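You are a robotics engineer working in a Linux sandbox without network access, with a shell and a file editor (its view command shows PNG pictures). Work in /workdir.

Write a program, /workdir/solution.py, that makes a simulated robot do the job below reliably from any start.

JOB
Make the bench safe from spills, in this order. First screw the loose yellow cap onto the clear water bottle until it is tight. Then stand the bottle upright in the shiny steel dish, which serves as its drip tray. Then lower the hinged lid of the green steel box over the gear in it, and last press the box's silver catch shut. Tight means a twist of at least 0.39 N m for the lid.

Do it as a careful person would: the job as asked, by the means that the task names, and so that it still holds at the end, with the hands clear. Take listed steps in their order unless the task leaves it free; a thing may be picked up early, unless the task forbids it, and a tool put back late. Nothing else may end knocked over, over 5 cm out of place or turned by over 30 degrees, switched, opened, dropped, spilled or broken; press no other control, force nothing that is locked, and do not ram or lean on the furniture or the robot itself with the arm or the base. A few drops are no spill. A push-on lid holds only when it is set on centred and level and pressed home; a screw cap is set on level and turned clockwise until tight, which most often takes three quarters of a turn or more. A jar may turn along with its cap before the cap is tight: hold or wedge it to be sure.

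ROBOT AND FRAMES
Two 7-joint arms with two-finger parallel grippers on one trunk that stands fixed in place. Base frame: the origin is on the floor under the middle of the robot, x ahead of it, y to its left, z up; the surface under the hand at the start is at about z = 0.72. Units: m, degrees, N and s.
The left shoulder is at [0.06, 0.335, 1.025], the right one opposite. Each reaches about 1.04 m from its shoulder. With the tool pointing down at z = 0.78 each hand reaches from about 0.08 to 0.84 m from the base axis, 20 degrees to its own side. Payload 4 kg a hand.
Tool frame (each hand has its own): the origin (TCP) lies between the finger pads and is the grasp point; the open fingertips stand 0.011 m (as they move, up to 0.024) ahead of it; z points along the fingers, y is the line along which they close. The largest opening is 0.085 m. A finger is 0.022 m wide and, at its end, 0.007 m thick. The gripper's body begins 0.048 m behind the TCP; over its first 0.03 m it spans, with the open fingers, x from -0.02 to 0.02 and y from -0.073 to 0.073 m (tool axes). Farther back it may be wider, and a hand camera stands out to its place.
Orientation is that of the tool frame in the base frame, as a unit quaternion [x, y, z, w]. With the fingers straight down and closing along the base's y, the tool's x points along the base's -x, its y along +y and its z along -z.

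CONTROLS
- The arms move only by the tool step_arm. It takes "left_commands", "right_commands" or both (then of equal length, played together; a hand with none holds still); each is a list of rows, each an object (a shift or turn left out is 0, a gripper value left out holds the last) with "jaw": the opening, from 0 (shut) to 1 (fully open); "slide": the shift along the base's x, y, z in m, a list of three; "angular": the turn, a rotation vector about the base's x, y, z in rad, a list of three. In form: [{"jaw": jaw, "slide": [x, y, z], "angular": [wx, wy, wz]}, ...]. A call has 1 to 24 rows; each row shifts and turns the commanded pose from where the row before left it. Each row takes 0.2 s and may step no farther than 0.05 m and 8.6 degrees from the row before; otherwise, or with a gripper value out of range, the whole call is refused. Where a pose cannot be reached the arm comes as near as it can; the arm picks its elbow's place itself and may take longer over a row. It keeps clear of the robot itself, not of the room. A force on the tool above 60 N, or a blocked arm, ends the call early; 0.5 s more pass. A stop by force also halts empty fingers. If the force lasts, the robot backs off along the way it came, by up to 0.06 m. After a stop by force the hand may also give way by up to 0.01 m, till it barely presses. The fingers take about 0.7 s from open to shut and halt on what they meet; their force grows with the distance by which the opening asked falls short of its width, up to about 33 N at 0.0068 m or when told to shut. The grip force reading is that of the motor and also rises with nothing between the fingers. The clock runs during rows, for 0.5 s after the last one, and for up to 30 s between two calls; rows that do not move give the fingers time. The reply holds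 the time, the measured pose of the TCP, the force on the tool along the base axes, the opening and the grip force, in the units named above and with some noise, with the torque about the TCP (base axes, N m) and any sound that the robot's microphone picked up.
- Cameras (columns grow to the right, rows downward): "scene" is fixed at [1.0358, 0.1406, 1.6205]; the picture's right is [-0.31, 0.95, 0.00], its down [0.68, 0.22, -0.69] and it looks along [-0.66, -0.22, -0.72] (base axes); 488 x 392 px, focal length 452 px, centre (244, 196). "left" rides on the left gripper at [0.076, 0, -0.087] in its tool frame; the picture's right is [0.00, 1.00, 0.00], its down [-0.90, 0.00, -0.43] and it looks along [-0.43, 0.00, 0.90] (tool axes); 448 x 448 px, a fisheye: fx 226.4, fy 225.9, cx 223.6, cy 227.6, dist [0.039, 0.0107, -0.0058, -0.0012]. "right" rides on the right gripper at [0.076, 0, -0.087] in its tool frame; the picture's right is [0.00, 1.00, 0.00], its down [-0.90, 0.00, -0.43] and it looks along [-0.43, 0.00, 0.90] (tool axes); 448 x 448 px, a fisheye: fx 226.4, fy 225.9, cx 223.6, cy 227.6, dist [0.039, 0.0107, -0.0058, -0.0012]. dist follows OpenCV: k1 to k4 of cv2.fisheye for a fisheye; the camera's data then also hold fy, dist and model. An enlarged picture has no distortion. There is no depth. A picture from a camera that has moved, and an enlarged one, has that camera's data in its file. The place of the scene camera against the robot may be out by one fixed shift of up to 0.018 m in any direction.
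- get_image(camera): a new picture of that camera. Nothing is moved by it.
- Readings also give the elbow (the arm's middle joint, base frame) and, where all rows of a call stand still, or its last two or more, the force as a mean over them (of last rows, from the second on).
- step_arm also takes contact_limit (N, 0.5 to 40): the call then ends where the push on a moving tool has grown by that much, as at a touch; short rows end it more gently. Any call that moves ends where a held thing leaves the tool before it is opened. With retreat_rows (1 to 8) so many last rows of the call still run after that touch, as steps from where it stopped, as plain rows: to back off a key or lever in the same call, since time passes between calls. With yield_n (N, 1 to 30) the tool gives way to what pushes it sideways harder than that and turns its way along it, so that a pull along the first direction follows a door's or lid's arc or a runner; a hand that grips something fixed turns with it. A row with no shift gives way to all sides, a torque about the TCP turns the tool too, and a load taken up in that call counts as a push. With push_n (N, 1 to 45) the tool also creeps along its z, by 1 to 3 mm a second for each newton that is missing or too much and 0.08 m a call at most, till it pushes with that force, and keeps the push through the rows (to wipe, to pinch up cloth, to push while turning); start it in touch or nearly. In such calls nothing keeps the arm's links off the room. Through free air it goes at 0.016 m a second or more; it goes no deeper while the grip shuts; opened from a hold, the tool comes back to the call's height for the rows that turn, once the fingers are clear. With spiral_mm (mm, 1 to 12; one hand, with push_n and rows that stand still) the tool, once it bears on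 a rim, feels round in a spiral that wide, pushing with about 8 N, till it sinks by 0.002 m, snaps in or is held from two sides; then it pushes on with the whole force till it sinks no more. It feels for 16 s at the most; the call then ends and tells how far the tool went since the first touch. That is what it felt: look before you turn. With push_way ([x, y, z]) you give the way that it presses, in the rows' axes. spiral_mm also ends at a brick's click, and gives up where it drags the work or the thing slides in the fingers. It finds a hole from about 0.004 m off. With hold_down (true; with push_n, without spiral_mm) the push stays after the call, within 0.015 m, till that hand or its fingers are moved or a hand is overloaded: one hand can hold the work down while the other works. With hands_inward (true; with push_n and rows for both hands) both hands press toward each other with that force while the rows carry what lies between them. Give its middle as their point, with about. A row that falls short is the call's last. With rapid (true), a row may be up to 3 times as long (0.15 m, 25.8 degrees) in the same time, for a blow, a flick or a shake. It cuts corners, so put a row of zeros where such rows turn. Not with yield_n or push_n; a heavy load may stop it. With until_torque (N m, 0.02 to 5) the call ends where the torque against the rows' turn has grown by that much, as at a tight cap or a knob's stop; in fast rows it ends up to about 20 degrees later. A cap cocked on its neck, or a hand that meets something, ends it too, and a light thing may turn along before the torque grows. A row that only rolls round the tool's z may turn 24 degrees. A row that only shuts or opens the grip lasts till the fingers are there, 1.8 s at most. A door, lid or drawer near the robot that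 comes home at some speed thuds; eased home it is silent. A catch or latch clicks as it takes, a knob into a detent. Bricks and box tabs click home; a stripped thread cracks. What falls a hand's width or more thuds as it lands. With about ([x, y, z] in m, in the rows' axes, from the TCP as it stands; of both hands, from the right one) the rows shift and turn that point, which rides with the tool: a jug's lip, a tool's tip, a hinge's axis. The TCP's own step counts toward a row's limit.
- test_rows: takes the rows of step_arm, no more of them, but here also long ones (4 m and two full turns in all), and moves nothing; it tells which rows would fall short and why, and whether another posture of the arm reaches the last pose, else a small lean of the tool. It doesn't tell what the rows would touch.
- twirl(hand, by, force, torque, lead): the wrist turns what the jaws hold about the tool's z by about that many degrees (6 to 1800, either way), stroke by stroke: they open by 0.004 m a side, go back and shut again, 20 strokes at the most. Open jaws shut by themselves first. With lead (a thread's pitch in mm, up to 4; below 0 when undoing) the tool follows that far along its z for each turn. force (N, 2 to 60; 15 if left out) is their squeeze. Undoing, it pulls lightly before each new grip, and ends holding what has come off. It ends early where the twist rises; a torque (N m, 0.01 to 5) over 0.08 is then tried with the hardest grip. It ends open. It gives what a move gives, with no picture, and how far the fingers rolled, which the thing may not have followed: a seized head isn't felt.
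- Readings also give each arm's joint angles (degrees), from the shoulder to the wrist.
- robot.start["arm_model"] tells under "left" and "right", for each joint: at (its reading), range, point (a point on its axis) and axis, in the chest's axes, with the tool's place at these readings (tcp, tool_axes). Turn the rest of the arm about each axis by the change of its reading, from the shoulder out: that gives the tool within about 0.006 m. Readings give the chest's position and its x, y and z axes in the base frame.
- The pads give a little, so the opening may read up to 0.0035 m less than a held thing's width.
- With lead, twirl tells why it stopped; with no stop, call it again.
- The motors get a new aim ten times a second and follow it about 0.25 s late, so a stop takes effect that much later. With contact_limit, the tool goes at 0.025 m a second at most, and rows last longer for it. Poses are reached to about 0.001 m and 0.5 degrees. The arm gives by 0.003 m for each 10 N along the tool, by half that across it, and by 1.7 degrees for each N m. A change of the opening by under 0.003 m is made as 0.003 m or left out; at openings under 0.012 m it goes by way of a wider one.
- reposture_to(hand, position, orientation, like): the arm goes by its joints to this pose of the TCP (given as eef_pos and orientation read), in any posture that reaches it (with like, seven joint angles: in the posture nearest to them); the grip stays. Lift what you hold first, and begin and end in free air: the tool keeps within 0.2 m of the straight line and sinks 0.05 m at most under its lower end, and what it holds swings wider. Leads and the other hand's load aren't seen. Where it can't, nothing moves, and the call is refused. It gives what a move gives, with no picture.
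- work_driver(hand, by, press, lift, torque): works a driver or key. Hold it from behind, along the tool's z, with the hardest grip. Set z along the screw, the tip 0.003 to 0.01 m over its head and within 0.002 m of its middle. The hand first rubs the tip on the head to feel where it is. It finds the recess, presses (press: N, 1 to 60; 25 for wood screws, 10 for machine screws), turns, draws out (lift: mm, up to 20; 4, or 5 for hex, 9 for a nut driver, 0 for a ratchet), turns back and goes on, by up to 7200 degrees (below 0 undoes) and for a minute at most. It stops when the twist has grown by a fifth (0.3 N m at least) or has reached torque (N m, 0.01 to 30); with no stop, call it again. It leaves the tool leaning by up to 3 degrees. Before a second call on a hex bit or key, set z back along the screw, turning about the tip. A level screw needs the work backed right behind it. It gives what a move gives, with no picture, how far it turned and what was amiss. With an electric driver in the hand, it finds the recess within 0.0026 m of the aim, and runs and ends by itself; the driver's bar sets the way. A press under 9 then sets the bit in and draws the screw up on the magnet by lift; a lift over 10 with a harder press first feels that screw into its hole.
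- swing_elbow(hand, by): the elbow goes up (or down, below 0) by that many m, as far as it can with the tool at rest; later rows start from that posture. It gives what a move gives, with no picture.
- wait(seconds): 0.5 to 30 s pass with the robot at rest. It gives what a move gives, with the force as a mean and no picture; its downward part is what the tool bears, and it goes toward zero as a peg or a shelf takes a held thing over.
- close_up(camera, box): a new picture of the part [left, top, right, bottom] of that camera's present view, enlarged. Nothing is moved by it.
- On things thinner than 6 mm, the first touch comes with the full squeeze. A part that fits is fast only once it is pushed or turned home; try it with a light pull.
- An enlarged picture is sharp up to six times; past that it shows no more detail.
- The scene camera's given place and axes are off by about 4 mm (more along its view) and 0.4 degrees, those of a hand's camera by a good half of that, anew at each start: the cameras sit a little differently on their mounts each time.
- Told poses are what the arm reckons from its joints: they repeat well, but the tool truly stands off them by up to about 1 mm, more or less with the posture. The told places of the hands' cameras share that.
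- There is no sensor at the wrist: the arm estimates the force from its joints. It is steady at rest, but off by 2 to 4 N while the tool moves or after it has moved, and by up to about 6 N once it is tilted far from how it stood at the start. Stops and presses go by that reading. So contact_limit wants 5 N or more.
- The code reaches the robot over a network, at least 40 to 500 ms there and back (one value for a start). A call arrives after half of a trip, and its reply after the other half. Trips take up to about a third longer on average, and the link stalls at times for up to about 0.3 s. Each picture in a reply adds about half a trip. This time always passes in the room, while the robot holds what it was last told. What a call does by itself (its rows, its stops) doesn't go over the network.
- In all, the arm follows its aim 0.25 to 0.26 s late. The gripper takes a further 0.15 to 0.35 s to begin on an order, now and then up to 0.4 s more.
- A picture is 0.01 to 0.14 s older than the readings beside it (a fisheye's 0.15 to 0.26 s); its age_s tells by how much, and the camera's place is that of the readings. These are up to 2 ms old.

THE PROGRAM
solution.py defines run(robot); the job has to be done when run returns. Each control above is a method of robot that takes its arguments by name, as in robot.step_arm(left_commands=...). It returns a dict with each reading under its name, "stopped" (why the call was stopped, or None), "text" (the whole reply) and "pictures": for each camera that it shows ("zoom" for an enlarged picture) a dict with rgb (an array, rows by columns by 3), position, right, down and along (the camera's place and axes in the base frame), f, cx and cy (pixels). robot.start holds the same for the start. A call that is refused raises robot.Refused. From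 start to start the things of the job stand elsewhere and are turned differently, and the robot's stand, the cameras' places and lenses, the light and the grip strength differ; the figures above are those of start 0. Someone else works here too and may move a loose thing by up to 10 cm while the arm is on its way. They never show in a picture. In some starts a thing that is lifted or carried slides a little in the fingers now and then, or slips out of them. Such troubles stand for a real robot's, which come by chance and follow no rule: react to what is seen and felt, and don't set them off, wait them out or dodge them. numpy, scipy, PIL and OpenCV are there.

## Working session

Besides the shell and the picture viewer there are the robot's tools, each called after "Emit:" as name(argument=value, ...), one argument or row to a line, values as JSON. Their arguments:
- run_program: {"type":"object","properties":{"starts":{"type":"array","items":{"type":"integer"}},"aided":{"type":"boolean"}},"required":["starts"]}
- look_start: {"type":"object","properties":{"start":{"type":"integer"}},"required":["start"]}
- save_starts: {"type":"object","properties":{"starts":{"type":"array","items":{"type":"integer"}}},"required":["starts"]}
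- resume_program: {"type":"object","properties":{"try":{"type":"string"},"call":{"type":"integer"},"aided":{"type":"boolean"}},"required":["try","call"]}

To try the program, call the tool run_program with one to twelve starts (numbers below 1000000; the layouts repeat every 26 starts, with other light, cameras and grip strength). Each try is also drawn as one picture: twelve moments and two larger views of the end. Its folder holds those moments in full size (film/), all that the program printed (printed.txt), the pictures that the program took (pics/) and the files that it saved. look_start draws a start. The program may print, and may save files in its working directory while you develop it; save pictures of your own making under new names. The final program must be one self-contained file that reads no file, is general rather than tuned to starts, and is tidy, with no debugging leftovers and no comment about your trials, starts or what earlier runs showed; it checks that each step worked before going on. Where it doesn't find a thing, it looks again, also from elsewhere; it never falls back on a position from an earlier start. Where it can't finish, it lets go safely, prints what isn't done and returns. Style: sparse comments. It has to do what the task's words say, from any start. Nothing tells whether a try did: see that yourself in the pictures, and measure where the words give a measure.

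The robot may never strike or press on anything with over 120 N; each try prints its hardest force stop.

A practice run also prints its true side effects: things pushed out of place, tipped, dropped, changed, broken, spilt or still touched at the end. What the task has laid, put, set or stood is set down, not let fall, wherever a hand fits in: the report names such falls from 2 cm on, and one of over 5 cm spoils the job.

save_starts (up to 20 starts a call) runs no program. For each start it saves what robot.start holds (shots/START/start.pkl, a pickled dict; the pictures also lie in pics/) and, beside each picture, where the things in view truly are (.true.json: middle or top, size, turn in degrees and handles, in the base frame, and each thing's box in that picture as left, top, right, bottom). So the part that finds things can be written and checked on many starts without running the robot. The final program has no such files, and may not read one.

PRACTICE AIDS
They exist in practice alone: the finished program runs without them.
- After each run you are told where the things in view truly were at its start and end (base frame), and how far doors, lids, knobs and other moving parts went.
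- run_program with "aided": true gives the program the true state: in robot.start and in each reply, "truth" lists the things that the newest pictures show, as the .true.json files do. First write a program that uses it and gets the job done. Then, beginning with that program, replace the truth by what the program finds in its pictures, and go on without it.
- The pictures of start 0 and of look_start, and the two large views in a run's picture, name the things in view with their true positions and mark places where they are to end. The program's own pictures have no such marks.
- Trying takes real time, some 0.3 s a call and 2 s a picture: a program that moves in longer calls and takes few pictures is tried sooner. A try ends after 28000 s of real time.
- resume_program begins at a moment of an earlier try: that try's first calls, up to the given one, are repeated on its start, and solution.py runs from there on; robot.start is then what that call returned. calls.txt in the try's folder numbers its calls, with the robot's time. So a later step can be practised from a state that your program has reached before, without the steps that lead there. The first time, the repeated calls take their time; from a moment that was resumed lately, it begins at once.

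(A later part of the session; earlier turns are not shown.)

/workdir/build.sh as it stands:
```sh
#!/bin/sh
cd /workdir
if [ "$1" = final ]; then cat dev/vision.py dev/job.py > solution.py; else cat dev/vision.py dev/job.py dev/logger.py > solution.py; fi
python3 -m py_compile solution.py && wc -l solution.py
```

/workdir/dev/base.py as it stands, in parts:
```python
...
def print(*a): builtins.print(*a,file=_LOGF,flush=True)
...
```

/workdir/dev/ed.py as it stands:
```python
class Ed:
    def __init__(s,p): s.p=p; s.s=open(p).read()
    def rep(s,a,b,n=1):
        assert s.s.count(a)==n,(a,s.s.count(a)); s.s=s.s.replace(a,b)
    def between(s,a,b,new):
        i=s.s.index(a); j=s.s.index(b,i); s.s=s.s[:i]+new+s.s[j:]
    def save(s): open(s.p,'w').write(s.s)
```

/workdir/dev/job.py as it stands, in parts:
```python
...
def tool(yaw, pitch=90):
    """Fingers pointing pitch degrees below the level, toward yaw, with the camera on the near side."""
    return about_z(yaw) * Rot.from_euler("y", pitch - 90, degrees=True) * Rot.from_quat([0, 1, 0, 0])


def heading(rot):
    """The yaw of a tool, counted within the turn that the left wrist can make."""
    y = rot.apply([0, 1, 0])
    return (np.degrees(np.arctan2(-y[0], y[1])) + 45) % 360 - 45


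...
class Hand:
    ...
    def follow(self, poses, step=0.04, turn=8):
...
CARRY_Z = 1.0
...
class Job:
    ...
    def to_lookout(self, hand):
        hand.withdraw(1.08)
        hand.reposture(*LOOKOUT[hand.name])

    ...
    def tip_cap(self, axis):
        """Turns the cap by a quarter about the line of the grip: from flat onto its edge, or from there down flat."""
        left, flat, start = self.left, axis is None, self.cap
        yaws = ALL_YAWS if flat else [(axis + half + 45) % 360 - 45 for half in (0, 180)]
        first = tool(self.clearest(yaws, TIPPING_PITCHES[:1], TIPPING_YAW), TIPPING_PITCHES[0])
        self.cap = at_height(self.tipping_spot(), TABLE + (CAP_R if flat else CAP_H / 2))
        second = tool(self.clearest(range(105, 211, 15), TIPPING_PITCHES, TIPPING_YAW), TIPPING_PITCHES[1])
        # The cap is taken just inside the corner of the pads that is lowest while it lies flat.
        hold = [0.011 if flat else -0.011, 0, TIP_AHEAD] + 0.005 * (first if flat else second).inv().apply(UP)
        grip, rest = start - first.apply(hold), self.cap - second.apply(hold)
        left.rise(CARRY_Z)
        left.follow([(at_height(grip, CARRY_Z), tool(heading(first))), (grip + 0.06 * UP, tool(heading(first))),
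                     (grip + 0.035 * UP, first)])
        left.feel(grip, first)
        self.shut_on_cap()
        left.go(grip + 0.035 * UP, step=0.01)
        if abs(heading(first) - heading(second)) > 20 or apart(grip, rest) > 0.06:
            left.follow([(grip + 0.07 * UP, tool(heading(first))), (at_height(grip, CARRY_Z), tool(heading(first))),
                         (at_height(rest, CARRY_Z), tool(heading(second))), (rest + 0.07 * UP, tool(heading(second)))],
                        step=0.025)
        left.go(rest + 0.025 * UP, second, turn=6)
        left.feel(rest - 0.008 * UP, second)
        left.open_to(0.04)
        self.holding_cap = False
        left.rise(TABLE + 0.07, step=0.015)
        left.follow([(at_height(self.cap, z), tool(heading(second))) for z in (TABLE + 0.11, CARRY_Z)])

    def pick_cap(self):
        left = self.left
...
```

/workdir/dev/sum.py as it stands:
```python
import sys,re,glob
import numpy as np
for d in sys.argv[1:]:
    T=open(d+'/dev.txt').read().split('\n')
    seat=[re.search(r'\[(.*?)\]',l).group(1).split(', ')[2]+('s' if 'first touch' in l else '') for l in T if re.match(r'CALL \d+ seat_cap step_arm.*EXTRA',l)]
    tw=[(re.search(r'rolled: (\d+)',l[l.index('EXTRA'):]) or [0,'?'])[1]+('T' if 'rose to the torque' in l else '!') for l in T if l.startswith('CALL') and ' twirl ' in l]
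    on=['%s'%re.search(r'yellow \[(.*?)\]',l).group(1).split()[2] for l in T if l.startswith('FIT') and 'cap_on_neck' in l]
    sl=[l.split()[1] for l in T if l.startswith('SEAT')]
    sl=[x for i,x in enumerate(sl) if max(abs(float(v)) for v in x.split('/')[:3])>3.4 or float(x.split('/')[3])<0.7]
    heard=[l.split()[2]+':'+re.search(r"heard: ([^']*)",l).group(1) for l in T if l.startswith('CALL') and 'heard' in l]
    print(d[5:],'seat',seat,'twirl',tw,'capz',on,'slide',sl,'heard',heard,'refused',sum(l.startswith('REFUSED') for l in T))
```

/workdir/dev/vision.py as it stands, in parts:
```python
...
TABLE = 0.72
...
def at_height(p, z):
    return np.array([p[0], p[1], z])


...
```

```bash
cd /workdir/dev && python3 - <<'EOF'
from ed import Ed
e=Ed('job.py')
e.rep('''        left.follow([(at_height(self.cap, z), tool(heading(second))) for z in (TABLE + 0.11, CARRY_Z)])
''','''        left.follow([(at_height(self.cap, z), tool(heading(second))) for z in (TABLE + 0.11, CARRY_Z)])
        self.to_lookout(left)
''')
e.save()
EOF
cd /workdir && ./build.sh
```

```text
1240 solution.py
```

Emit:
run_program(
  starts=[17,26,103,105,111,123,145,147,148,149,150,151],
)

```text
start 17: the program ran to its end; ended at 270 s after 153 calls; force stops 0; side effects: none; picture: runs/039_start17/film.png
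truly, at the start (base frame, m): water bottle middle [0.45, -0.163, 0.826], turned 118.0 degrees; steel parts dish middle [0.574, -0.362, 0.741], turned -96.0 degrees; battery box lid middle [0.596, 0.251, 0.87], turned to 105.0 degrees (shut 0.0, open 105.0); battery box catch middle [0.403, 0.246, 0.799], turned to 90.0 degrees (shut 0.0, open 90.0); lid middle [0.47, 0.0, 0.726], turned -90.0 degrees; purple flight battery middle [0.651, 0.032, 0.733], turned -4.0 degrees; dual charger current roller middle [0.502, 0.262, 0.754], turned to -0.0 degrees (shut 0.0, open 360.0); green steel battery box middle [0.484, 0.25, 0.757], turned -90.0 degrees; black dual charger middle [0.488, 0.3, 0.739], turned -90.0 degrees; orange flight battery middle [0.651, 0.098, 0.733], turned 1.0 degrees; power bank middle [0.492, 0.19, 0.731], turned -90.0 degrees
truly, at the end (base frame, m): water bottle middle [0.574, -0.361, 0.84], turned 75.0 degrees; steel parts dish middle [0.574, -0.362, 0.741], turned -96.0 degrees; battery box lid middle [0.489, 0.252, 0.792], turned to -0.0 degrees (shut 0.0, open 105.0); battery box catch middle [0.407, 0.251, 0.799], turned to -0.0 degrees (shut 0.0, open 90.0); lid middle [0.574, -0.361, 0.944], turned -42.0 degrees; green steel battery box middle [0.484, 0.251, 0.757], turned -90.0 degrees; hex key middle [0.65, -0.48, 0.722], turned 0.0 degrees; kitchen scale middle [0.43, -0.6, 0.729], turned -90.0 degrees; pliers middle [0.617, -0.632, 0.728], turned -85.0 degrees; cross screwdriver middle [0.705, -0.58, 0.735], turned -92.0 degrees; blue flight battery middle [0.651, 0.228, 0.733], turned 3.0 degrees; sponge middle [0.635, 0.35, 0.736]; green flight battery middle [0.651, 0.162, 0.733], turned -2.0 degrees; nut driver middle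 [0.75, -0.585, 0.735], turned -87.0 degrees; mug middle [0.635, 0.46, 0.767], turned 30.0 degrees; kitchen scale tare button middle [0.344, -0.655, 0.739], slid to -0.0 (shut 0.0, open 0.002)
truly, parts that move: battery box lid turns from 0 (shut) to 105 (open) degrees: 105 at the start, -0 to 105 on the way, -0 at the end; battery box catch turns from 0 (shut) to 90 (open) degrees: 90 at the start, -0 to 90 on the way, -0 at the end; dual charger current roller turns from 0 (shut) to 360 (open) degrees: -0 at the start, -0 to -0 on the way, -0 at the end; dual charger start key slides from 0 (shut) to 2 (open) mm: -0 at the start, -0 to -0 on the way, -0 at the end; dual charger store key slides from 0 (shut) to 2 (open) mm: -0 at the start, -0 to -0 on the way, -0 at the end; kitchen scale tare button slides from 0 (shut) to 2 (open) mm: -0 at the start, -0 to -0 on the way, -0 at the end; power station switch turns from -18 (shut) to 18 (open) degrees: -18 at the start, -18 to -18 on the way, -18 at the end
Done: the bottle is capped and in its dish, the box is shut and latched.

start 26: the program ran to its end; ended at 284 s after 185 calls; force stops 0; side effects: none; picture: runs/039_start26/film.png
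truly, at the start (base frame, m): water bottle middle [0.72, -0.247, 0.826], turned 32.0 degrees; steel parts dish middle [0.468, -0.406, 0.741], turned -169.0 degrees; battery box lid middle [0.596, 0.201, 0.87], turned to 105.0 degrees (shut 0.0, open 105.0); battery box catch middle [0.403, 0.196, 0.799], turned to 90.0 degrees (shut 0.0, open 90.0); lid middle [0.47, -0.05, 0.726], turned -90.0 degrees
truly, at the end (base frame, m): water bottle middle [0.468, -0.404, 0.84], turned 67.0 degrees; steel parts dish middle [0.468, -0.406, 0.741], turned -169.0 degrees; battery box lid middle [0.489, 0.202, 0.792], turned to -0.0 degrees (shut 0.0, open 105.0); battery box catch middle [0.407, 0.201, 0.799], turned to -0.0 degrees (shut 0.0, open 90.0); lid middle [0.468, -0.404, 0.944], turned -2.0 degrees; green steel battery box middle [0.484, 0.201, 0.757], turned -90.0 degrees; kitchen scale middle [0.43, -0.65, 0.729], turned -90.0 degrees; hex key middle [0.65, -0.53, 0.722], turned 0.0 degrees; pliers middle [0.617, -0.682, 0.728], turned -85.0 degrees; blue flight battery middle [0.651, 0.178, 0.733], turned 3.0 degrees; sponge middle [0.635, 0.3, 0.736]; green flight battery middle [0.651, 0.112, 0.733], turned -2.0 degrees; mug middle [0.635, 0.41, 0.767], turned 30.0 degrees; cross screwdriver middle [0.705, -0.63, 0.735], turned -92.0 degrees; orange flight battery middle [0.651, 0.048, 0.733], turned 1.0 degrees
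truly, parts that move: battery box lid turns from 0 (shut) to 105 (open) degrees: 105 at the start, -0 to 105 on the way, -0 at the end; battery box catch turns from 0 (shut) to 90 (open) degrees: 90 at the start, -0 to 90 on the way, -0 at the end; dual charger current roller turns from 0 (shut) to 360 (open) degrees: -0 at the start, -0 to -0 on the way, -0 at the end; dual charger start key slides from 0 (shut) to 2 (open) mm: -0 at the start, -0 to -0 on the way, -0 at the end; dual charger store key slides from 0 (shut) to 2 (open) mm: -0 at the start, -0 to -0 on the way, -0 at the end; battery checker socket slides from 0 (shut) to 0 (open) mm: -0 at the start, -0 to -0 on the way, -0 at the end; dual charger right socket slides from 0 (shut) to 0 (open) mm: -0 at the start, -0 to -0 on the way, -0 at the end; kitchen scale tare button slides from 0 (shut) to 2 (open) mm: -0 at the start, -0 to -0 on the way, -0 at the end
Done: the bottle is capped and in its dish, the box is shut and latched.

start 103: the program ran to its end; ended at 401 s after 256 calls; force stops 0; side effects: none; picture: runs/039_start103/film.png
truly, at the start (base frame, m): water bottle middle [0.778, -0.158, 0.826], turned -57.0 degrees; steel parts dish middle [0.488, -0.434, 0.741], turned -156.0 degrees; battery box lid middle [0.595, 0.201, 0.87], turned to 105.0 degrees (shut 0.0, open 105.0); battery box catch middle [0.403, 0.196, 0.799], turned to 90.0 degrees (shut 0.0, open 90.0); lid middle [0.47, -0.05, 0.726], turned -90.0 degrees; green steel battery box middle [0.484, 0.2, 0.757], turned -90.0 degrees; black dual charger middle [0.488, 0.25, 0.739], turned -90.0 degrees; power bank middle [0.492, 0.14, 0.731], turned -90.0 degrees
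truly, at the end (base frame, m): water bottle middle [0.488, -0.437, 0.84], turned -33.0 degrees; steel parts dish middle [0.488, -0.434, 0.741], turned -156.0 degrees; battery box lid middle [0.488, 0.202, 0.792], turned to -0.0 degrees (shut 0.0, open 105.0); battery box catch middle [0.407, 0.201, 0.799], turned to -0.0 degrees (shut 0.0, open 90.0); lid middle [0.488, -0.437, 0.944], turned -177.0 degrees; green steel battery box middle [0.484, 0.201, 0.757], turned -90.0 degrees; kitchen scale middle [0.43, -0.65, 0.729], turned -90.0 degrees; hex key middle [0.65, -0.53, 0.722], turned 0.0 degrees; blue flight battery middle [0.651, 0.179, 0.733], turned 3.0 degrees; sponge middle [0.635, 0.3, 0.736]; green flight battery middle [0.651, 0.113, 0.733], turned -2.0 degrees; cross screwdriver middle [0.705, -0.63, 0.735], turned -92.0 degrees; mug middle [0.635, 0.41, 0.767], turned 30.0 degrees; orange flight battery middle [0.651, 0.048, 0.733], turned 1.0 degrees; nut driver middle [0.75, -0.635, 0.735], turned -87.0 degrees
truly, parts that move: battery box lid turns from 0 (shut) to 105 (open) degrees: 105 at the start, -0 to 105 on the way, -0 at the end; battery box catch turns from 0 (shut) to 90 (open) degrees: 90 at the start, -0 to 90 on the way, -0 at the end; dual charger current roller turns from 0 (shut) to 360 (open) degrees: -0 at the start, -0 to -0 on the way, -0 at the end; dual charger start key slides from 0 (shut) to 2 (open) mm: -0 at the start, -0 to -0 on the way, -0 at the end; dual charger store key slides from 0 (shut) to 2 (open) mm: -0 at the start, -0 to -0 on the way, -0 at the end; battery checker socket slides from 0 (shut) to 0 (open) mm: -0 at the start, -0 to -0 on the way, -0 at the end; dual charger right socket slides from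 0 (shut) to 0 (open) mm: -0 at the start, -0 to -0 on the way, -0 at the end; kitchen scale tare button slides from 0 (shut) to 2 (open) mm: -0 at the start, -0 to -0 on the way, -0 at the end
Trying to screw the cap on: the left hand was stopped in row 10 (left hand): the held thing left the tool; the commanded pose is now the measured one
Done: the bottle is capped and in its dish, the box is shut and latched.

start 105: the program ran to its end; ended at 299 s after 201 calls; force stops 0; side effects: none; picture: runs/039_start105/film.png
truly, at the start (base frame, m): water bottle middle [0.669, -0.168, 0.826], turned 180.0 degrees; steel parts dish middle [0.59, -0.397, 0.741], turned 8.0 degrees; battery box lid middle [0.596, 0.201, 0.87], turned to 105.0 degrees (shut 0.0, open 105.0); battery box catch middle [0.403, 0.196, 0.799], turned to 90.0 degrees (shut 0.0, open 90.0); kitchen scale tare button middle [0.344, -0.705, 0.739], slid to -0.0 (shut 0.0, open 0.002)
truly, at the end (base frame, m): water bottle middle [0.591, -0.394, 0.84], turned 170.0 degrees; steel parts dish middle [0.59, -0.397, 0.741], turned 8.0 degrees; battery box lid middle [0.489, 0.201, 0.792], turned to -0.0 degrees (shut 0.0, open 105.0); battery box catch middle [0.407, 0.2, 0.799], turned to -0.0 degrees (shut 0.0, open 90.0); lid middle [0.591, -0.394, 0.944], turned -27.0 degrees; green steel battery box middle [0.484, 0.2, 0.757], turned -90.0 degrees; hex key middle [0.65, -0.53, 0.722], turned 0.0 degrees; kitchen scale middle [0.43, -0.65, 0.729], turned -90.0 degrees; cross screwdriver middle [0.705, -0.63, 0.735], turned -92.0 degrees; blue flight battery middle [0.651, 0.178, 0.733], turned 3.0 degrees; sponge middle [0.635, 0.3, 0.736]; green flight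 battery middle [0.651, 0.112, 0.733], turned -2.0 degrees; nut driver middle [0.75, -0.635, 0.735], turned -87.0 degrees; grey wash bowl middle [0.813, -0.435, 0.747], turned -90.0 degrees; mug middle [0.635, 0.41, 0.767], turned 30.0 degrees; orange flight battery middle [0.651, 0.048, 0.733], turned 1.0 degrees
truly, parts that move: battery box lid turns from 0 (shut) to 105 (open) degrees: 105 at the start, -0 to 105 on the way, -0 at the end; battery box catch turns from 0 (shut) to 90 (open) degrees: 90 at the start, -0 to 90 on the way, -0 at the end; kitchen scale tare button slides from 0 (shut) to 2 (open) mm: -0 at the start, -0 to -0 on the way, -0 at the end; dual charger current roller turns from 0 (shut) to 360 (open) degrees: -0 at the start, -0 to -0 on the way, -0 at the end; dual charger start key slides from 0 (shut) to 2 (open) mm: -0 at the start, -0 to -0 on the way, -0 at the end; dual charger store key slides from 0 (shut) to 2 (open) mm: -0 at the start, -0 to -0 on the way, -0 at the end; dual charger power inlet slides from 0 (shut) to 0 (open) mm: -0 at the start, -0 to -0 on the way, -0 at the end; battery checker socket slides from 0 (shut) to 0 (open) mm: -0 at the start, -0 to -0 on the way, -0 at the end
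Trying to screw the cap on: it found no way there; nothing moved
Done: the bottle is capped and in its dish, the box is shut and latched.

start 111: the program ran to its end; ended at 255 s after 168 calls; force stops 0; side effects: none; picture: runs/039_start111/film.png
truly, at the start (base frame, m): water bottle middle [0.557, -0.086, 0.826], turned -86.0 degrees; steel parts dish middle [0.429, -0.244, 0.741], turned -42.0 degrees; battery box lid middle [0.596, 0.251, 0.87], turned to 105.0 degrees (shut 0.0, open 105.0); battery box catch middle [0.403, 0.246, 0.799], turned to 90.0 degrees (shut 0.0, open 90.0); green steel battery box middle [0.484, 0.25, 0.757], turned -90.0 degrees; black dual charger middle [0.488, 0.3, 0.739], turned -90.0 degrees; lid middle [0.47, 0.0, 0.726], turned -90.0 degrees; power bank middle [0.492, 0.19, 0.731], turned -90.0 degrees
truly, at the end (base frame, m): water bottle middle [0.426, -0.237, 0.84], turned -60.0 degrees; steel parts dish middle [0.429, -0.244, 0.741], turned -42.0 degrees; battery box lid middle [0.489, 0.252, 0.792], turned to -0.0 degrees (shut 0.0, open 105.0); battery box catch middle [0.408, 0.251, 0.799], turned to -0.0 degrees (shut 0.0, open 90.0); lid middle [0.426, -0.237, 0.944], turned 9.0 degrees; green steel battery box middle [0.484, 0.251, 0.757], turned -90.0 degrees; blue flight battery middle [0.651, 0.228, 0.733], turned 3.0 degrees; sponge middle [0.635, 0.35, 0.736]; green flight battery middle [0.651, 0.162, 0.733], turned -2.0 degrees; hex key middle [0.65, -0.48, 0.722], turned 0.0 degrees; mug middle [0.635, 0.46, 0.767], turned 30.0 degrees; orange flight battery middle [0.651, 0.098, 0.733], turned 1.0 degrees
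truly, parts that move: battery box lid turns from 0 (shut) to 105 (open) degrees: 105 at the start, -0 to 105 on the way, -0 at the end; battery box catch turns from 0 (shut) to 90 (open) degrees: 90 at the start, -0 to 90 on the way, -0 at the end; dual charger current roller turns from 0 (shut) to 360 (open) degrees: -0 at the start, -0 to -0 on the way, -0 at the end; dual charger start key slides from 0 (shut) to 2 (open) mm: -0 at the start, -0 to -0 on the way, -0 at the end; dual charger store key slides from 0 (shut) to 2 (open) mm: -0 at the start, -0 to -0 on the way, -0 at the end; kitchen scale tare button slides from 0 (shut) to 2 (open) mm: -0 at the start, -0 to -0 on the way, -0 at the end; power station switch turns from -18 (shut) to 18 (open) degrees: -18 at the start, -18 to -18 on the way, -18 at the end
Done: the bottle is capped and in its dish, the box is shut and latched.

start 123: the program ran to its end; ended at 298 s after 175 calls; force stops 0; side effects: none; picture: runs/039_start123/film.png
truly, at the start (base frame, m): water bottle middle [0.59, -0.191, 0.826], turned -90.0 degrees; steel parts dish middle [0.56, -0.327, 0.741], turned 83.0 degrees; battery box lid middle [0.546, 0.251, 0.87], turned to 105.0 degrees (shut 0.0, open 105.0); battery box catch middle [0.353, 0.246, 0.799], turned to 90.0 degrees (shut 0.0, open 90.0); lid middle [0.42, 0.0, 0.726], turned -90.0 degrees
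truly, at the end (base frame, m): water bottle middle [0.561, -0.325, 0.84], turned -90.0 degrees; steel parts dish middle [0.56, -0.327, 0.741], turned 83.0 degrees; battery box lid middle [0.439, 0.252, 0.792], turned to -0.0 degrees (shut 0.0, open 105.0); battery box catch middle [0.358, 0.251, 0.799], turned to -0.0 degrees (shut 0.0, open 90.0); lid middle [0.561, -0.325, 0.944], turned -47.0 degrees; green steel battery box middle [0.435, 0.25, 0.757], turned -90.0 degrees; hex key middle [0.6, -0.48, 0.722], turned 0.0 degrees; cross screwdriver middle [0.655, -0.58, 0.735], turned -92.0 degrees; pliers middle [0.567, -0.632, 0.728], turned -85.0 degrees; grey wash bowl middle [0.763, -0.385, 0.747], turned -90.0 degrees; blue flight battery middle [0.601, 0.228, 0.733], turned 3.0 degrees; nut driver middle [0.7, -0.585, 0.735], turned -87.0 degrees; kitchen scale middle [0.38, -0.6, 0.729], turned -90.0 degrees; sponge middle [0.585, 0.35, 0.736]; green flight battery middle [0.601, 0.162, 0.733], turned -2.0 degrees; mug middle [0.585, 0.46, 0.767], turned 30.0 degrees
truly, parts that move: battery box lid turns from 0 (shut) to 105 (open) degrees: 105 at the start, -0 to 105 on the way, -0 at the end; battery box catch turns from 0 (shut) to 90 (open) degrees: 90 at the start, -0 to 90 on the way, -0 at the end; dual charger current roller turns from 0 (shut) to 360 (open) degrees: -0 at the start, -0 to -0 on the way, -0 at the end; dual charger start key slides from 0 (shut) to 2 (open) mm: -0 at the start, -0 to -0 on the way, -0 at the end; dual charger store key slides from 0 (shut) to 2 (open) mm: -0 at the start, -0 to -0 on the way, -0 at the end; dual charger power inlet slides from 0 (shut) to 0 (open) mm: -0 at the start, -0 to -0 on the way, -0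 at the end; kitchen scale tare button slides from 0 (shut) to 2 (open) mm: -0 at the start, -0 to -0 on the way, -0 at the end; power station switch turns from -18 (shut) to 18 (open) degrees: -18 at the start, -18 to -18 on the way, -18 at the end
Done: the bottle is capped and in its dish, the box is shut and latched.

start 145: the program ran to its end; ended at 488 s after 292 calls; force stops 0; side effects: none; picture: runs/039_start145/film.png
truly, at the start (base frame, m): water bottle middle [0.433, -0.159, 0.826], turned -67.0 degrees; steel parts dish middle [0.648, -0.12, 0.741], turned 90.0 degrees; battery box lid middle [0.546, 0.301, 0.87], turned to 105.0 degrees (shut 0.0, open 105.0); battery box catch middle [0.353, 0.296, 0.799], turned to 90.0 degrees (shut 0.0, open 90.0); green steel battery box middle [0.434, 0.3, 0.757], turned -90.0 degrees; black dual charger middle [0.438, 0.35, 0.739], turned -90.0 degrees; power bank middle [0.442, 0.24, 0.731], turned -90.0 degrees; blue flight battery middle [0.601, 0.278, 0.733], turned 3.0 degrees; green flight battery middle [0.601, 0.212, 0.733], turned -2.0 degrees; mug middle [0.585, 0.51, 0.767], turned 30.0 degrees; orange flight battery middle [0.601, 0.148, 0.733], turned 1.0 degrees; green battery lead middle [0.674, 0.216, 0.728]
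truly, at the end (base frame, m): water bottle middle [0.651, -0.117, 0.84], turned -116.0 degrees; steel parts dish middle [0.648, -0.12, 0.741], turned 90.0 degrees; battery box lid middle [0.439, 0.302, 0.792], turned to -0.0 degrees (shut 0.0, open 105.0); battery box catch middle [0.357, 0.301, 0.799], turned to -0.0 degrees (shut 0.0, open 90.0); lid middle [0.651, -0.117, 0.944], turned -40.0 degrees; green steel battery box middle [0.434, 0.3, 0.757], turned -90.0 degrees; grey wash bowl middle [0.763, -0.335, 0.747], turned -90.0 degrees; blue flight battery middle [0.601, 0.278, 0.733], turned 3.0 degrees; red spare stub antenna middle [0.823, -0.105, 0.729], turned 169.0 degrees; hex key middle [0.6, -0.43, 0.722], turned 0.0 degrees; sponge middle [0.585, 0.4, 0.736]; green flight battery middle [0.601, 0.212, 0.733], turned -2.0 degrees; mug middle [0.585, 0.51, 0.767], turned 30.0 degrees; red spare stub antenna middle [0.835, -0.058, 0.729], turned -166.0 degrees; orange flight battery middle [0.601, 0.148, 0.733], turned 1.0 degrees; pink left-hand push-on propeller middle [0.875, -0.11, 0.725], turned -90.0 degrees
truly, parts that move: battery box lid turns from 0 (shut) to 105 (open) degrees: 105 at the start, -0 to 105 on the way, -0 at the end; battery box catch turns from 0 (shut) to 90 (open) degrees: 90 at the start, -0 to 90 on the way, -0 at the end; dual charger current roller turns from 0 (shut) to 360 (open) degrees: -0 at the start, -0 to -0 on the way, -0 at the end; dual charger start key slides from 0 (shut) to 2 (open) mm: -0 at the start, -0 to -0 on the way, -0 at the end; dual charger store key slides from 0 (shut) to 2 (open) mm: -0 at the start, -0 to -0 on the way, -0 at the end; dual charger power inlet slides from 0 (shut) to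 0 (open) mm: -0 at the start, -0 to -0 on the way, -0 at the end; battery checker socket slides from 0 (shut) to 0 (open) mm: -0 at the start, -0 to -0 on the way, -0 at the end; power station switch turns from -18 (shut) to 18 (open) degrees: -18 at the start, -18 to -18 on the way, -18 at the end
Trying to screw the cap on: the left hand was stopped in row 5 (left hand): the held thing left the tool; the commanded pose is now the measured one
Trying to screw the cap on: the left hand was stopped in row 10 (left hand): the held thing left the tool; the commanded pose is now the measured one
Done: the bottle is capped and in its dish, the box is shut and latched.

start 147: the program ran to its end; ended at 266 s after 152 calls; force stops 0; side effects: none; picture: runs/039_start147/film.png
truly, at the start (base frame, m): water bottle middle [0.45, -0.163, 0.826], turned 118.0 degrees; steel parts dish middle [0.574, -0.362, 0.741], turned -96.0 degrees; battery box lid middle [0.596, 0.251, 0.87], turned to 105.0 degrees (shut 0.0, open 105.0); battery box catch middle [0.403, 0.246, 0.799], turned to 90.0 degrees (shut 0.0, open 90.0); green steel battery box middle [0.484, 0.25, 0.757], turned -90.0 degrees; black dual charger middle [0.488, 0.3, 0.739], turned -90.0 degrees; lid middle [0.47, 0.0, 0.726], turned -90.0 degrees; power bank middle [0.492, 0.19, 0.731], turned -90.0 degrees; sponge middle [0.635, 0.35, 0.736]; mug middle [0.635, 0.46, 0.767], turned 30.0 degrees; blue flight battery middle [0.651, 0.228, 0.733], turned 3.0 degrees; purple flight battery middle [0.651, 0.032, 0.733], turned -4.0 degrees; green flight battery middle [0.651, 0.162, 0.733], turned -2.0 degrees; orange flight battery middle [0.651, 0.098, 0.733], turned 1.0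 degrees
truly, at the end (base frame, m): water bottle middle [0.576, -0.358, 0.84], turned 73.0 degrees; steel parts dish middle [0.574, -0.362, 0.741], turned -96.0 degrees; battery box lid middle [0.489, 0.252, 0.792], turned to -0.0 degrees (shut 0.0, open 105.0); battery box catch middle [0.407, 0.251, 0.799], turned to -0.0 degrees (shut 0.0, open 90.0); lid middle [0.576, -0.358, 0.944], turned -41.0 degrees; green steel battery box middle [0.484, 0.25, 0.757], turned -90.0 degrees; hex key middle [0.65, -0.48, 0.722], turned 0.0 degrees; kitchen scale middle [0.43, -0.6, 0.729], turned -90.0 degrees; pliers middle [0.617, -0.632, 0.728], turned -85.0 degrees; cross screwdriver middle [0.705, -0.58, 0.735], turned -92.0 degrees; blue flight battery middle [0.651, 0.228, 0.733], turned 3.0 degrees; sponge middle [0.635, 0.35, 0.736]; green flight battery middle [0.651, 0.162, 0.733], turned -2.0 degrees; nut driver middle [0.75, -0.585, 0.735], turned -87.0 degrees; mug middle [0.635, 0.46, 0.767], turned 30.0 degrees; grey wash bowl middle [0.813, -0.385, 0.747], turned -90.0 degrees
truly, parts that move: battery box lid turns from 0 (shut) to 105 (open) degrees: 105 at the start, -0 to 105 on the way, -0 at the end; battery box catch turns from 0 (shut) to 90 (open) degrees: 90 at the start, -0 to 90 on the way, -0 at the end; dual charger current roller turns from 0 (shut) to 360 (open) degrees: -0 at the start, -0 to -0 on the way, -0 at the end; dual charger start key slides from 0 (shut) to 2 (open) mm: -0 at the start, -0 to -0 on the way, -0 at the end; dual charger store key slides from 0 (shut) to 2 (open) mm: -0 at the start, -0 to -0 on the way, -0 at the end; kitchen scale tare button slides from 0 (shut) to 2 (open) mm: -0 at the start, -0 to -0 on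 the way, -0 at the end; power station switch turns from -18 (shut) to 18 (open) degrees: -18 at the start, -18 to -18 on the way, -18 at the end
Done: the bottle is capped and in its dish, the box is shut and latched.

start 148: the program ran to its end; ended at 279 s after 175 calls; force stops 0; side effects: none; picture: runs/039_start148/film.png
truly, at the start (base frame, m): water bottle middle [0.366, -0.247, 0.826], turned -116.0 degrees; steel parts dish middle [0.532, -0.379, 0.741], turned -19.0 degrees; battery box lid middle [0.546, 0.201, 0.87], turned to 105.0 degrees (shut 0.0, open 105.0); battery box catch middle [0.353, 0.196, 0.799], turned to 90.0 degrees (shut 0.0, open 90.0); dual charger current roller middle [0.452, 0.212, 0.754], turned to -0.0 degrees (shut 0.0, open 360.0)
truly, at the end (base frame, m): water bottle middle [0.535, -0.377, 0.84], turned -168.0 degrees; steel parts dish middle [0.532, -0.379, 0.741], turned -19.0 degrees; battery box lid middle [0.439, 0.201, 0.792], turned to -0.0 degrees (shut 0.0, open 105.0); battery box catch middle [0.357, 0.2, 0.799], turned to 0.6 degrees (shut 0.0, open 90.0); lid middle [0.535, -0.377, 0.944], turned -42.0 degrees; green steel battery box middle [0.434, 0.2, 0.757], turned -90.0 degrees; hex key middle [0.6, -0.53, 0.722], turned 0.0 degrees; cross screwdriver middle [0.655, -0.63, 0.735], turned -92.0 degrees; pliers middle [0.567, -0.682, 0.728], turned -85.0 degrees; kitchen scale middle [0.38, -0.65, 0.729], turned -90.0 degrees; blue flight battery middle [0.601, 0.178, 0.733], turned 3.0 degrees; sponge middle [0.585, 0.3, 0.736]; green flight battery middle [0.601, 0.112, 0.733], turned -2.0 degrees; grey wash bowl middle [0.763, -0.435, 0.747], turned -90.0 degrees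; nut driver middle [0.7, -0.635, 0.735], turned -87.0 degrees; mug middle [0.585, 0.41, 0.767], turned 30.0 degrees
truly, parts that move: battery box lid turns from 0 (shut) to 105 (open) degrees: 105 at the start, -0 to 105 on the way, -0 at the end; battery box catch turns from 0 (shut) to 90 (open) degrees: 90 at the start, 0.6 to 90 on the way, 0.6 at the end; dual charger current roller turns from 0 (shut) to 360 (open) degrees: -0 at the start, -0 to -0 on the way, -0 at the end; dual charger start key slides from 0 (shut) to 2 (open) mm: -0 at the start, -0 to -0 on the way, -0 at the end; dual charger store key slides from 0 (shut) to 2 (open) mm: -0 at the start, -0 to -0 on the way, -0 at the end; dual charger right socket slides from 0 (shut) to 0 (open) mm: -0 at the start, -0 to -0 on the way, -0 at the end; dual charger left socket slides from 0 (shut) to 0 (open) mm: -0 at the start, -0 to -0 on the way, -0 at the end; kitchen scale tare button slides from 0 (shut) to 2 (open) mm: -0 at the start, -0 to -0 on the way, -0 at the end
Done: the bottle is capped and in its dish, the box is shut and latched.

start 149: the program ran to its end; ended at 266 s after 175 calls; force stops 0; side effects: none; picture: runs/039_start149/film.png
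truly, at the start (base frame, m): water bottle middle [0.59, -0.191, 0.826], turned -90.0 degrees; steel parts dish middle [0.56, -0.327, 0.741], turned 83.0 degrees; battery box lid middle [0.545, 0.251, 0.87], turned to 105.0 degrees (shut 0.0, open 105.0); battery box catch middle [0.353, 0.246, 0.799], turned to 90.0 degrees (shut 0.0, open 90.0); black dual charger middle [0.438, 0.3, 0.739], turned -90.0 degrees; green steel battery box middle [0.434, 0.25, 0.757], turned -90.0 degrees; power bank middle [0.442, 0.19, 0.731], turned -90.0 degrees; sponge middle [0.585, 0.35, 0.736]; mug middle [0.585, 0.46, 0.767], turned 30.0 degrees; green flight battery middle [0.601, 0.163, 0.733], turned -2.0 degrees; orange flight battery middle [0.601, 0.098, 0.733], turned 1.0 degrees; lid middle [0.42, 0.0, 0.726], turned -90.0 degrees
truly, at the end (base frame, m): water bottle middle [0.563, -0.326, 0.84], turned -93.0 degrees; steel parts dish middle [0.56, -0.327, 0.741], turned 83.0 degrees; battery box lid middle [0.438, 0.251, 0.792], turned to -0.0 degrees (shut 0.0, open 105.0); battery box catch middle [0.357, 0.25, 0.799], turned to -0.0 degrees (shut 0.0, open 90.0); lid middle [0.563, -0.326, 0.944], turned -49.0 degrees; green steel battery box middle [0.434, 0.25, 0.757], turned -90.0 degrees; cross screwdriver middle [0.655, -0.58, 0.735], turned -92.0 degrees; pliers middle [0.567, -0.632, 0.728], turned -85.0 degrees; grey wash bowl middle [0.763, -0.385, 0.747], turned -90.0 degrees; blue flight battery middle [0.601, 0.229, 0.733], turned 3.0 degrees; nut driver middle [0.7, -0.585, 0.735], turned -87.0 degrees; kitchen scale middle [0.38, -0.6, 0.729], turned -90.0 degrees; sponge middle [0.585, 0.35, 0.736]; green flight battery middle [0.601,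 0.163, 0.733], turned -2.0 degrees; mug middle [0.585, 0.46, 0.767], turned 30.0 degrees; orange flight battery middle [0.601, 0.098, 0.733], turned 1.0 degrees
truly, parts that move: battery box lid turns from 0 (shut) to 105 (open) degrees: 105 at the start, -0 to 105 on the way, -0 at the end; battery box catch turns from 0 (shut) to 90 (open) degrees: 90 at the start, -0 to 90 on the way, -0 at the end; dual charger current roller turns from 0 (shut) to 360 (open) degrees: -0 at the start, -0 to -0 on the way, -0 at the end; dual charger start key slides from 0 (shut) to 2 (open) mm: -0 at the start, -0 to -0 on the way, -0 at the end; dual charger store key slides from 0 (shut) to 2 (open) mm: -0 at the start, -0 to -0 on the way, -0 at the end; battery checker socket slides from 0 (shut) to 0 (open) mm: -0 at the start, -0 to -0 on the way, -0 at the end; kitchen scale tare button slides from 0 (shut) to 2 (open) mm: -0 at the start, -0 to -0 on the way, -0 at the end; power station switch turns from -18 (shut) to 18 (open) degrees: -18 at the start, -18 to -18 on the way, -18 at the end
Done: the bottle is capped and in its dish, the box is shut and latched.

start 150: the program ran to its end; ended at 277 s after 182 calls; force stops 0; side effects: none; picture: runs/039_start150/film.png
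truly, at the start (base frame, m): water bottle middle [0.672, -0.061, 0.826], turned -27.0 degrees; steel parts dish middle [0.478, -0.202, 0.741], turned -68.0 degrees; battery box lid middle [0.596, 0.251, 0.87], turned to 105.0 degrees (shut 0.0, open 105.0); battery box catch middle [0.403, 0.246, 0.799], turned to 90.0 degrees (shut 0.0, open 90.0); kitchen scale middle [0.43, -0.6, 0.729], turned -90.0 degrees; kitchen scale tare button middle [0.344, -0.655, 0.739], slid to -0.0 (shut 0.0, open 0.002); pliers middle [0.617, -0.632, 0.728], turned -85.0 degrees; hex key middle [0.65, -0.48, 0.722], turned 0.0 degrees; cross screwdriver middle [0.705, -0.58, 0.735], turned -92.0 degrees; dual charger current roller middle [0.502, 0.262, 0.754], turned to -0.0 degrees (shut 0.0, open 360.0); green steel battery box middle [0.484, 0.25, 0.757], turned -90.0 degrees; black dual charger middle [0.488, 0.3, 0.739], turned -90.0 degrees; nut driver middle [0.75, -0.585, 0.735], turned -87.0 degrees; power bank middle [0.492, 0.19, 0.731], turned -90.0 degrees
truly, at the end (base frame, m): water bottle middle [0.478, -0.2, 0.84], turned 10.0 degrees; steel parts dish middle [0.478, -0.202, 0.741], turned -68.0 degrees; battery box lid middle [0.488, 0.251, 0.792], turned to -0.0 degrees (shut 0.0, open 105.0); battery box catch middle [0.407, 0.25, 0.799], turned to 0.3 degrees (shut 0.0, open 90.0); lid middle [0.478, -0.2, 0.944], turned 24.0 degrees; green steel battery box middle [0.484, 0.25, 0.757], turned -90.0 degrees; blue flight battery middle [0.651, 0.228, 0.733], turned 3.0 degrees; sponge middle [0.635, 0.35, 0.736]; green flight battery middle [0.651, 0.162, 0.733], turned -2.0 degrees; mug middle [0.635, 0.46, 0.767], turned 30.0 degrees; orange flight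 battery middle [0.651, 0.098, 0.733], turned 1.0 degrees; grey wash bowl middle [0.813, -0.385, 0.747], turned -90.0 degrees; purple flight battery middle [0.651, 0.032, 0.733], turned -4.0 degrees
truly, parts that move: battery box lid turns from 0 (shut) to 105 (open) degrees: 105 at the start, -0 to 105 on the way, -0 at the end; battery box catch turns from 0 (shut) to 90 (open) degrees: 90 at the start, 0.3 to 90 on the way, 0.3 at the end; kitchen scale tare button slides from 0 (shut) to 2 (open) mm: -0 at the start, -0 to -0 on the way, -0 at the end; dual charger current roller turns from 0 (shut) to 360 (open) degrees: -0 at the start, -0 to -0 on the way, -0 at the end; dual charger start key slides from 0 (shut) to 2 (open) mm: -0 at the start, -0 to -0 on the way, -0 at the end; dual charger store key slides from 0 (shut) to 2 (open) mm: -0 at the start, -0 to -0 on the way, -0 at the end; battery checker socket slides from 0 (shut) to 0 (open) mm: -0 at the start, -0 to -0 on the way, -0 at the end; dual charger right socket slides from 0 (shut) to 0 (open) mm: -0 at the start, -0 to -0 on the way, -0 at the end
Done: the bottle is capped and in its dish, the box is shut and latched.

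start 151: the program ran to its end; ended at 277 s after 182 calls; force stops 0; side effects: none; picture: runs/039_start151/film.png
truly, at the start (base frame, m): water bottle middle [0.686, -0.154, 0.826], turned -11.0 degrees; steel parts dish middle [0.477, -0.236, 0.741], turned -67.0 degrees; battery box lid middle [0.546, 0.251, 0.87], turned to 105.0 degrees (shut 0.0, open 105.0); battery box catch middle [0.353, 0.246, 0.799], turned to 90.0 degrees (shut 0.0, open 90.0); dual charger current roller middle [0.452, 0.262, 0.754], turned to -0.0 degrees (shut 0.0, open 360.0); green steel battery box middle [0.434, 0.25, 0.757], turned -90.0 degrees; kitchen scale middle [0.38, -0.6, 0.729], turned -90.0 degrees; power bank middle [0.442, 0.19, 0.731], turned -90.0 degrees; black dual charger middle [0.438, 0.3, 0.739], turned -90.0 degrees; pliers middle [0.567, -0.632, 0.728], turned -85.0 degrees; kitchen scale tare button middle [0.294, -0.655, 0.739], slid to -0.0 (shut 0.0, open 0.002); blue flight battery middle [0.601, 0.228, 0.733], turned 3.0 degrees; green flight battery middle [0.601, 0.162, 0.733], turned -2.0 degrees; cross screwdriver middle [0.655, -0.58, 0.735], turned -92.0 degrees
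truly, at the end (base frame, m): water bottle middle [0.476, -0.233, 0.84], turned 28.0 degrees; steel parts dish middle [0.477, -0.236, 0.741], turned -67.0 degrees; battery box lid middle [0.439, 0.252, 0.792], turned to -0.0 degrees (shut 0.0, open 105.0); battery box catch middle [0.357, 0.251, 0.799], turned to -0.0 degrees (shut 0.0, open 90.0); lid middle [0.476, -0.233, 0.944], turned 23.0 degrees; green steel battery box middle [0.434, 0.25, 0.757], turned -90.0 degrees; hex key middle [0.6, -0.48, 0.722], turned 0.0 degrees; blue flight battery middle [0.601, 0.228, 0.733], turned 3.0 degrees; sponge middle [0.585, 0.35, 0.736]; green flight battery middle [0.601, 0.162, 0.733], turned -2.0 degrees; grey wash bowl middle [0.763, -0.385, 0.747], turned -90.0 degrees; mug middle [0.585, 0.46, 0.767], turned 30.0 degrees; orange flight battery middle [0.601, 0.098, 0.733], turned 1.0 degrees; cross screwdriver middle [0.655, -0.58, 0.735], turned -92.0 degrees; kitchen scale middle [0.38, -0.6, 0.729], turned -90.0 degrees; pliers middle [0.567, -0.632, 0.728], turned -85.0 degrees
truly, parts that move: battery box lid turns from 0 (shut) to 105 (open) degrees: 105 at the start, -0 to 105 on the way, -0 at the end; battery box catch turns from 0 (shut) to 90 (open) degrees: 90 at the start, -0 to 90 on the way, -0 at the end; dual charger current roller turns from 0 (shut) to 360 (open) degrees: -0 at the start, -0 to -0 on the way, -0 at the end; kitchen scale tare button slides from 0 (shut) to 2 (open) mm: -0 at the start, -0 to -0 on the way, -0 at the end; dual charger start key slides from 0 (shut) to 2 (open) mm: -0 at the start, -0 to -0 on the way, -0 at the end; dual charger store key slides from 0 (shut) to 2 (open) mm: -0 at the start, -0 to -0 on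 the way, -0 at the end; battery checker socket slides from 0 (shut) to 0 (open) mm: -0 at the start, -0 to -0 on the way, -0 at the end; dual charger right socket slides from 0 (shut) to 0 (open) mm: -0 at the start, -0 to -0 on the way, -0 at the end
Done: the bottle is capped and in its dish, the box is shut and latched.
```

```bash
cd /workdir && python3 - <<'EOF'
import glob,re,collections,numpy as np
G=collections.defaultdict(list)
for d in sorted(glob.glob('runs/02[689]_start*/dev.txt')+glob.glob('runs/03[09]_start*/dev.txt')):
    s=int(d.split('start')[1].split('/')[0]); T=open(d).read()
    b=re.search(r'FIT locate_bottle\S* \d+ yellow \[(.*?)\]',T); c=re.search(r'FIT pick_cap/look_at_cap\S* \d+ yellow \[(.*?)\]',T)
    G[s%26].append((s,np.array(b.group(1).split(),float)[:2],np.array(c.group(1).split(),float)[:2]))
for k,v in sorted(G.items()):
    print(k,len(v),'bottle spread mm %.0f'%(np.ptp([x[1] for x in v],axis=0).max()*1000),'cap %.0f'%(np.ptp([x[2] for x in v],axis=0).max()*1000),end=' | ')
EOF
echo; grep -h -A1 -B2 REFUSED runs/0{26_start108,28_start120,39_start105}/dev.txt | cut -c1-200;  python3 dev/sum.py runs/039_* runs/030_* | cut -c1-200
```

```text
0 3 bottle spread mm 3 cap 2 | 1 3 bottle spread mm 2 cap 1 | 2 2 bottle spread mm 1 cap 1 | 3 2 bottle spread mm 4 cap 1 | 4 2 bottle spread mm 1 cap 2 | 5 2 bottle spread mm 2 cap 3 | 6 2 bottle spread mm 5 cap 1 | 7 3 bottle spread mm 3 cap 1 | 8 2 bottle spread mm 2 cap 1 | 9 2 bottle spread mm 1 cap 2 | 10 2 bottle spread mm 1 cap 0 | 11 2 bottle spread mm 2 cap 2 | 12 2 bottle spread mm 6 cap 2 | 13 2 bottle spread mm 4 cap 2 | 14 2 bottle spread mm 2 cap 2 | 15 3 bottle spread mm 3 cap 2 | 16 2 bottle spread mm 2 cap 1 | 17 3 bottle spread mm 4 cap 2 | 18 2 bottle spread mm 3 cap 2 | 19 4 bottle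 spread mm 1 cap 1 | 20 2 bottle spread mm 6 cap 1 | 21 2 bottle spread mm 2 cap 2 | 22 2 bottle spread mm 2 cap 1 | 23 2 bottle spread mm 3 cap 0 | 24 2 bottle spread mm 2 cap 3 | 25 3 bottle spread mm 4 cap 1 | 
FIT locate_bottle/measure_bottle/measure_top 8 yellow [ 0.4094 -0.0613  0.9178] d [ 2.5  0.9 -1.7] rot [0. 0. 0.] q 1.00
CALL 20 locate_bottle step_arm right t 37.0 [0.3764, -0.0747, 1.1007] w 0.0853 F [-0.5, 1.6, 0.5] j [21, 0, -23, 100, 8, 61, 156] 
REFUSED 21 reposture_to it found no way there; nothing moved
PRINT Trying to screw the cap on: it found no way there; nothing moved
--
FIT locate_bottle/measure_bottle/measure_top 7 yellow [ 0.6629 -0.0945  0.9184] d [ 2.8 -2.1 -1.1] rot [0. 0. 0.] q 1.00
CALL 18 locate_bottle step_arm right t 47.7 [0.6125, -0.1019, 1.1005] w 0.0853 F [-0.9, -0.4, 1.4] j [18, 26, -14, 66, 14, 69, 155] 
REFUSED 19 reposture_to it found no way there; nothing moved
PRINT Trying to screw the cap on: it found no way there; nothing moved
--
FIT locate_bottle/measure_bottle/measure_top 7 yellow [ 0.6664 -0.1689  0.9228] d [-2.5 -2.7  3.3] rot [0. 0. 0.] q 1.00
CALL 17 locate_bottle step_arm right t 32.5 [0.6348, -0.1669, 1.1007] w 0.0851 F [-0.3, 0.9, -0.7] j [12, 26, -12, 67, 13, 69, 156] 
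REFUSED 18 reposture_to it found no way there; nothing moved
PRINT Trying to screw the cap on: it found no way there; nothing moved
039_start103 seat ['0.9511'] twirl ['232T'] capz ['0.9324', '0.9291'] slide ['4/-0/-0/0.92', '4/-1/0/0.97', '4/-1/0/0.95', '4/-0/0/0.94'] heard ['pick_cap:thud', 'lower_lid:thud'] refused 0
039_start105 seat ['0.9424'] twirl ['232T'] capz ['0.933', '0.9299'] slide [] heard [] refused 1
039_start111 seat ['0.9513'] twirl ['261T'] capz ['0.9326', '0.9295'] slide [] heard [] refused 0
039_start123 seat ['0.9509'] twirl ['261T'] capz ['0.9322', '0.9287'] slide ['6/-2/-0/0.98', '6/-1/-0/0.94', '6/-2/-0/0.95', '6/-2/-0/0.94', '6/-2/-0/0.94', '6/-2/-0/0.94'] heard [] refused 0
039_start145 seat ['0.9499'] twirl ['232T'] capz ['0.9327', '0.9294'] slide ['4/-0/-0/0.90'] heard ['pick_cap:thud'] refused 0
039_start147 seat ['0.9508'] twirl ['261T'] capz ['0.9331', '0.9296'] slide [] heard [] refused 0
039_start148 seat ['0.9507'] twirl ['242T'] capz ['0.9335', '0.9299'] slide [] heard [] refused 0
039_start149 seat ['0.9505'] twirl ['260T'] capz ['0.9328', '0.9304'] slide [] heard [] refused 0
039_start150 seat ['0.9508'] twirl ['252T'] capz ['0.9331', '0.93'] slide [] heard [] refused 0
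039_start151 seat ['0.9572', '0.9506s'] twirl ['262T'] capz ['0.9336', '0.9301'] slide [] heard ['lower_lid:thud'] refused 0
039_start17 seat ['0.9511'] twirl ['261T'] capz ['0.9329', '0.9295'] slide [] heard [] refused 0
039_start26 seat ['0.9486'] twirl ['232T'] capz ['0.933', '0.9298'] slide ['16/-1/0/0.94', '16/-1/0/0.90', '17/-1/0/0.90', '17/-1/0/0.89', '16/-2/0/0.89', '17/-1/1/0.92', '17/-1/0/0.92', '17/-1/0/0.92
030_start123 seat ['0.9504'] twirl ['261T'] capz ['0.9323', '0.9287'] slide [] heard ['survey/to_lookout:thud, thud'] refused 0
030_start136 seat ['0.9513'] twirl ['261T'] capz ['0.9327', '0.9294'] slide [] heard ['lower_lid:thud'] refused 0
030_start137 seat ['0.9508'] twirl ['261T'] capz ['0.933', '0.9294'] slide [] heard [] refused 0
030_start138 seat ['0.9498'] twirl ['242T'] capz ['0.9329', '0.9297'] slide [] heard [] refused 0
030_start139 seat ['0.9503'] twirl ['253T'] capz ['0.933', '0.9297'] slide [] heard [] refused 0
030_start140 seat ['0.9509'] twirl ['298T'] capz ['0.9323', '0.9292'] slide [] heard [] refused 0
030_start141 seat ['0.951'] twirl ['232T'] capz ['0.9327', '0.929'] slide [] heard [] refused 0
030_start142 seat ['0.95'] twirl ['261T'] capz ['0.9315', '0.9281'] slide [] heard [] refused 0
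030_start143 seat ['0.9514'] twirl ['261T'] capz ['0.9327', '0.9295'] slide [] heard [] refused 0
030_start144 seat ['0.9507'] twirl ['261T'] capz ['0.9336', '0.9302'] slide [] heard [] refused 0
030_start145 seat [] twirl [] capz [] slide ['4/0/-0/0.90'] heard ['pick_cap:thud'] refused 0
030_start146 seat ['0.9505'] twirl ['262T'] capz ['0.9331', '0.9297'] slide ['17/-0/0/0.89', '16/-0/0/0.87', '16/-0/0/0.87', '17/-0/0/0.85', '16/-0/0/0.84', '17/0/0/0.85', '15/-7/1/0.84', '15/-6/1/0.8
```

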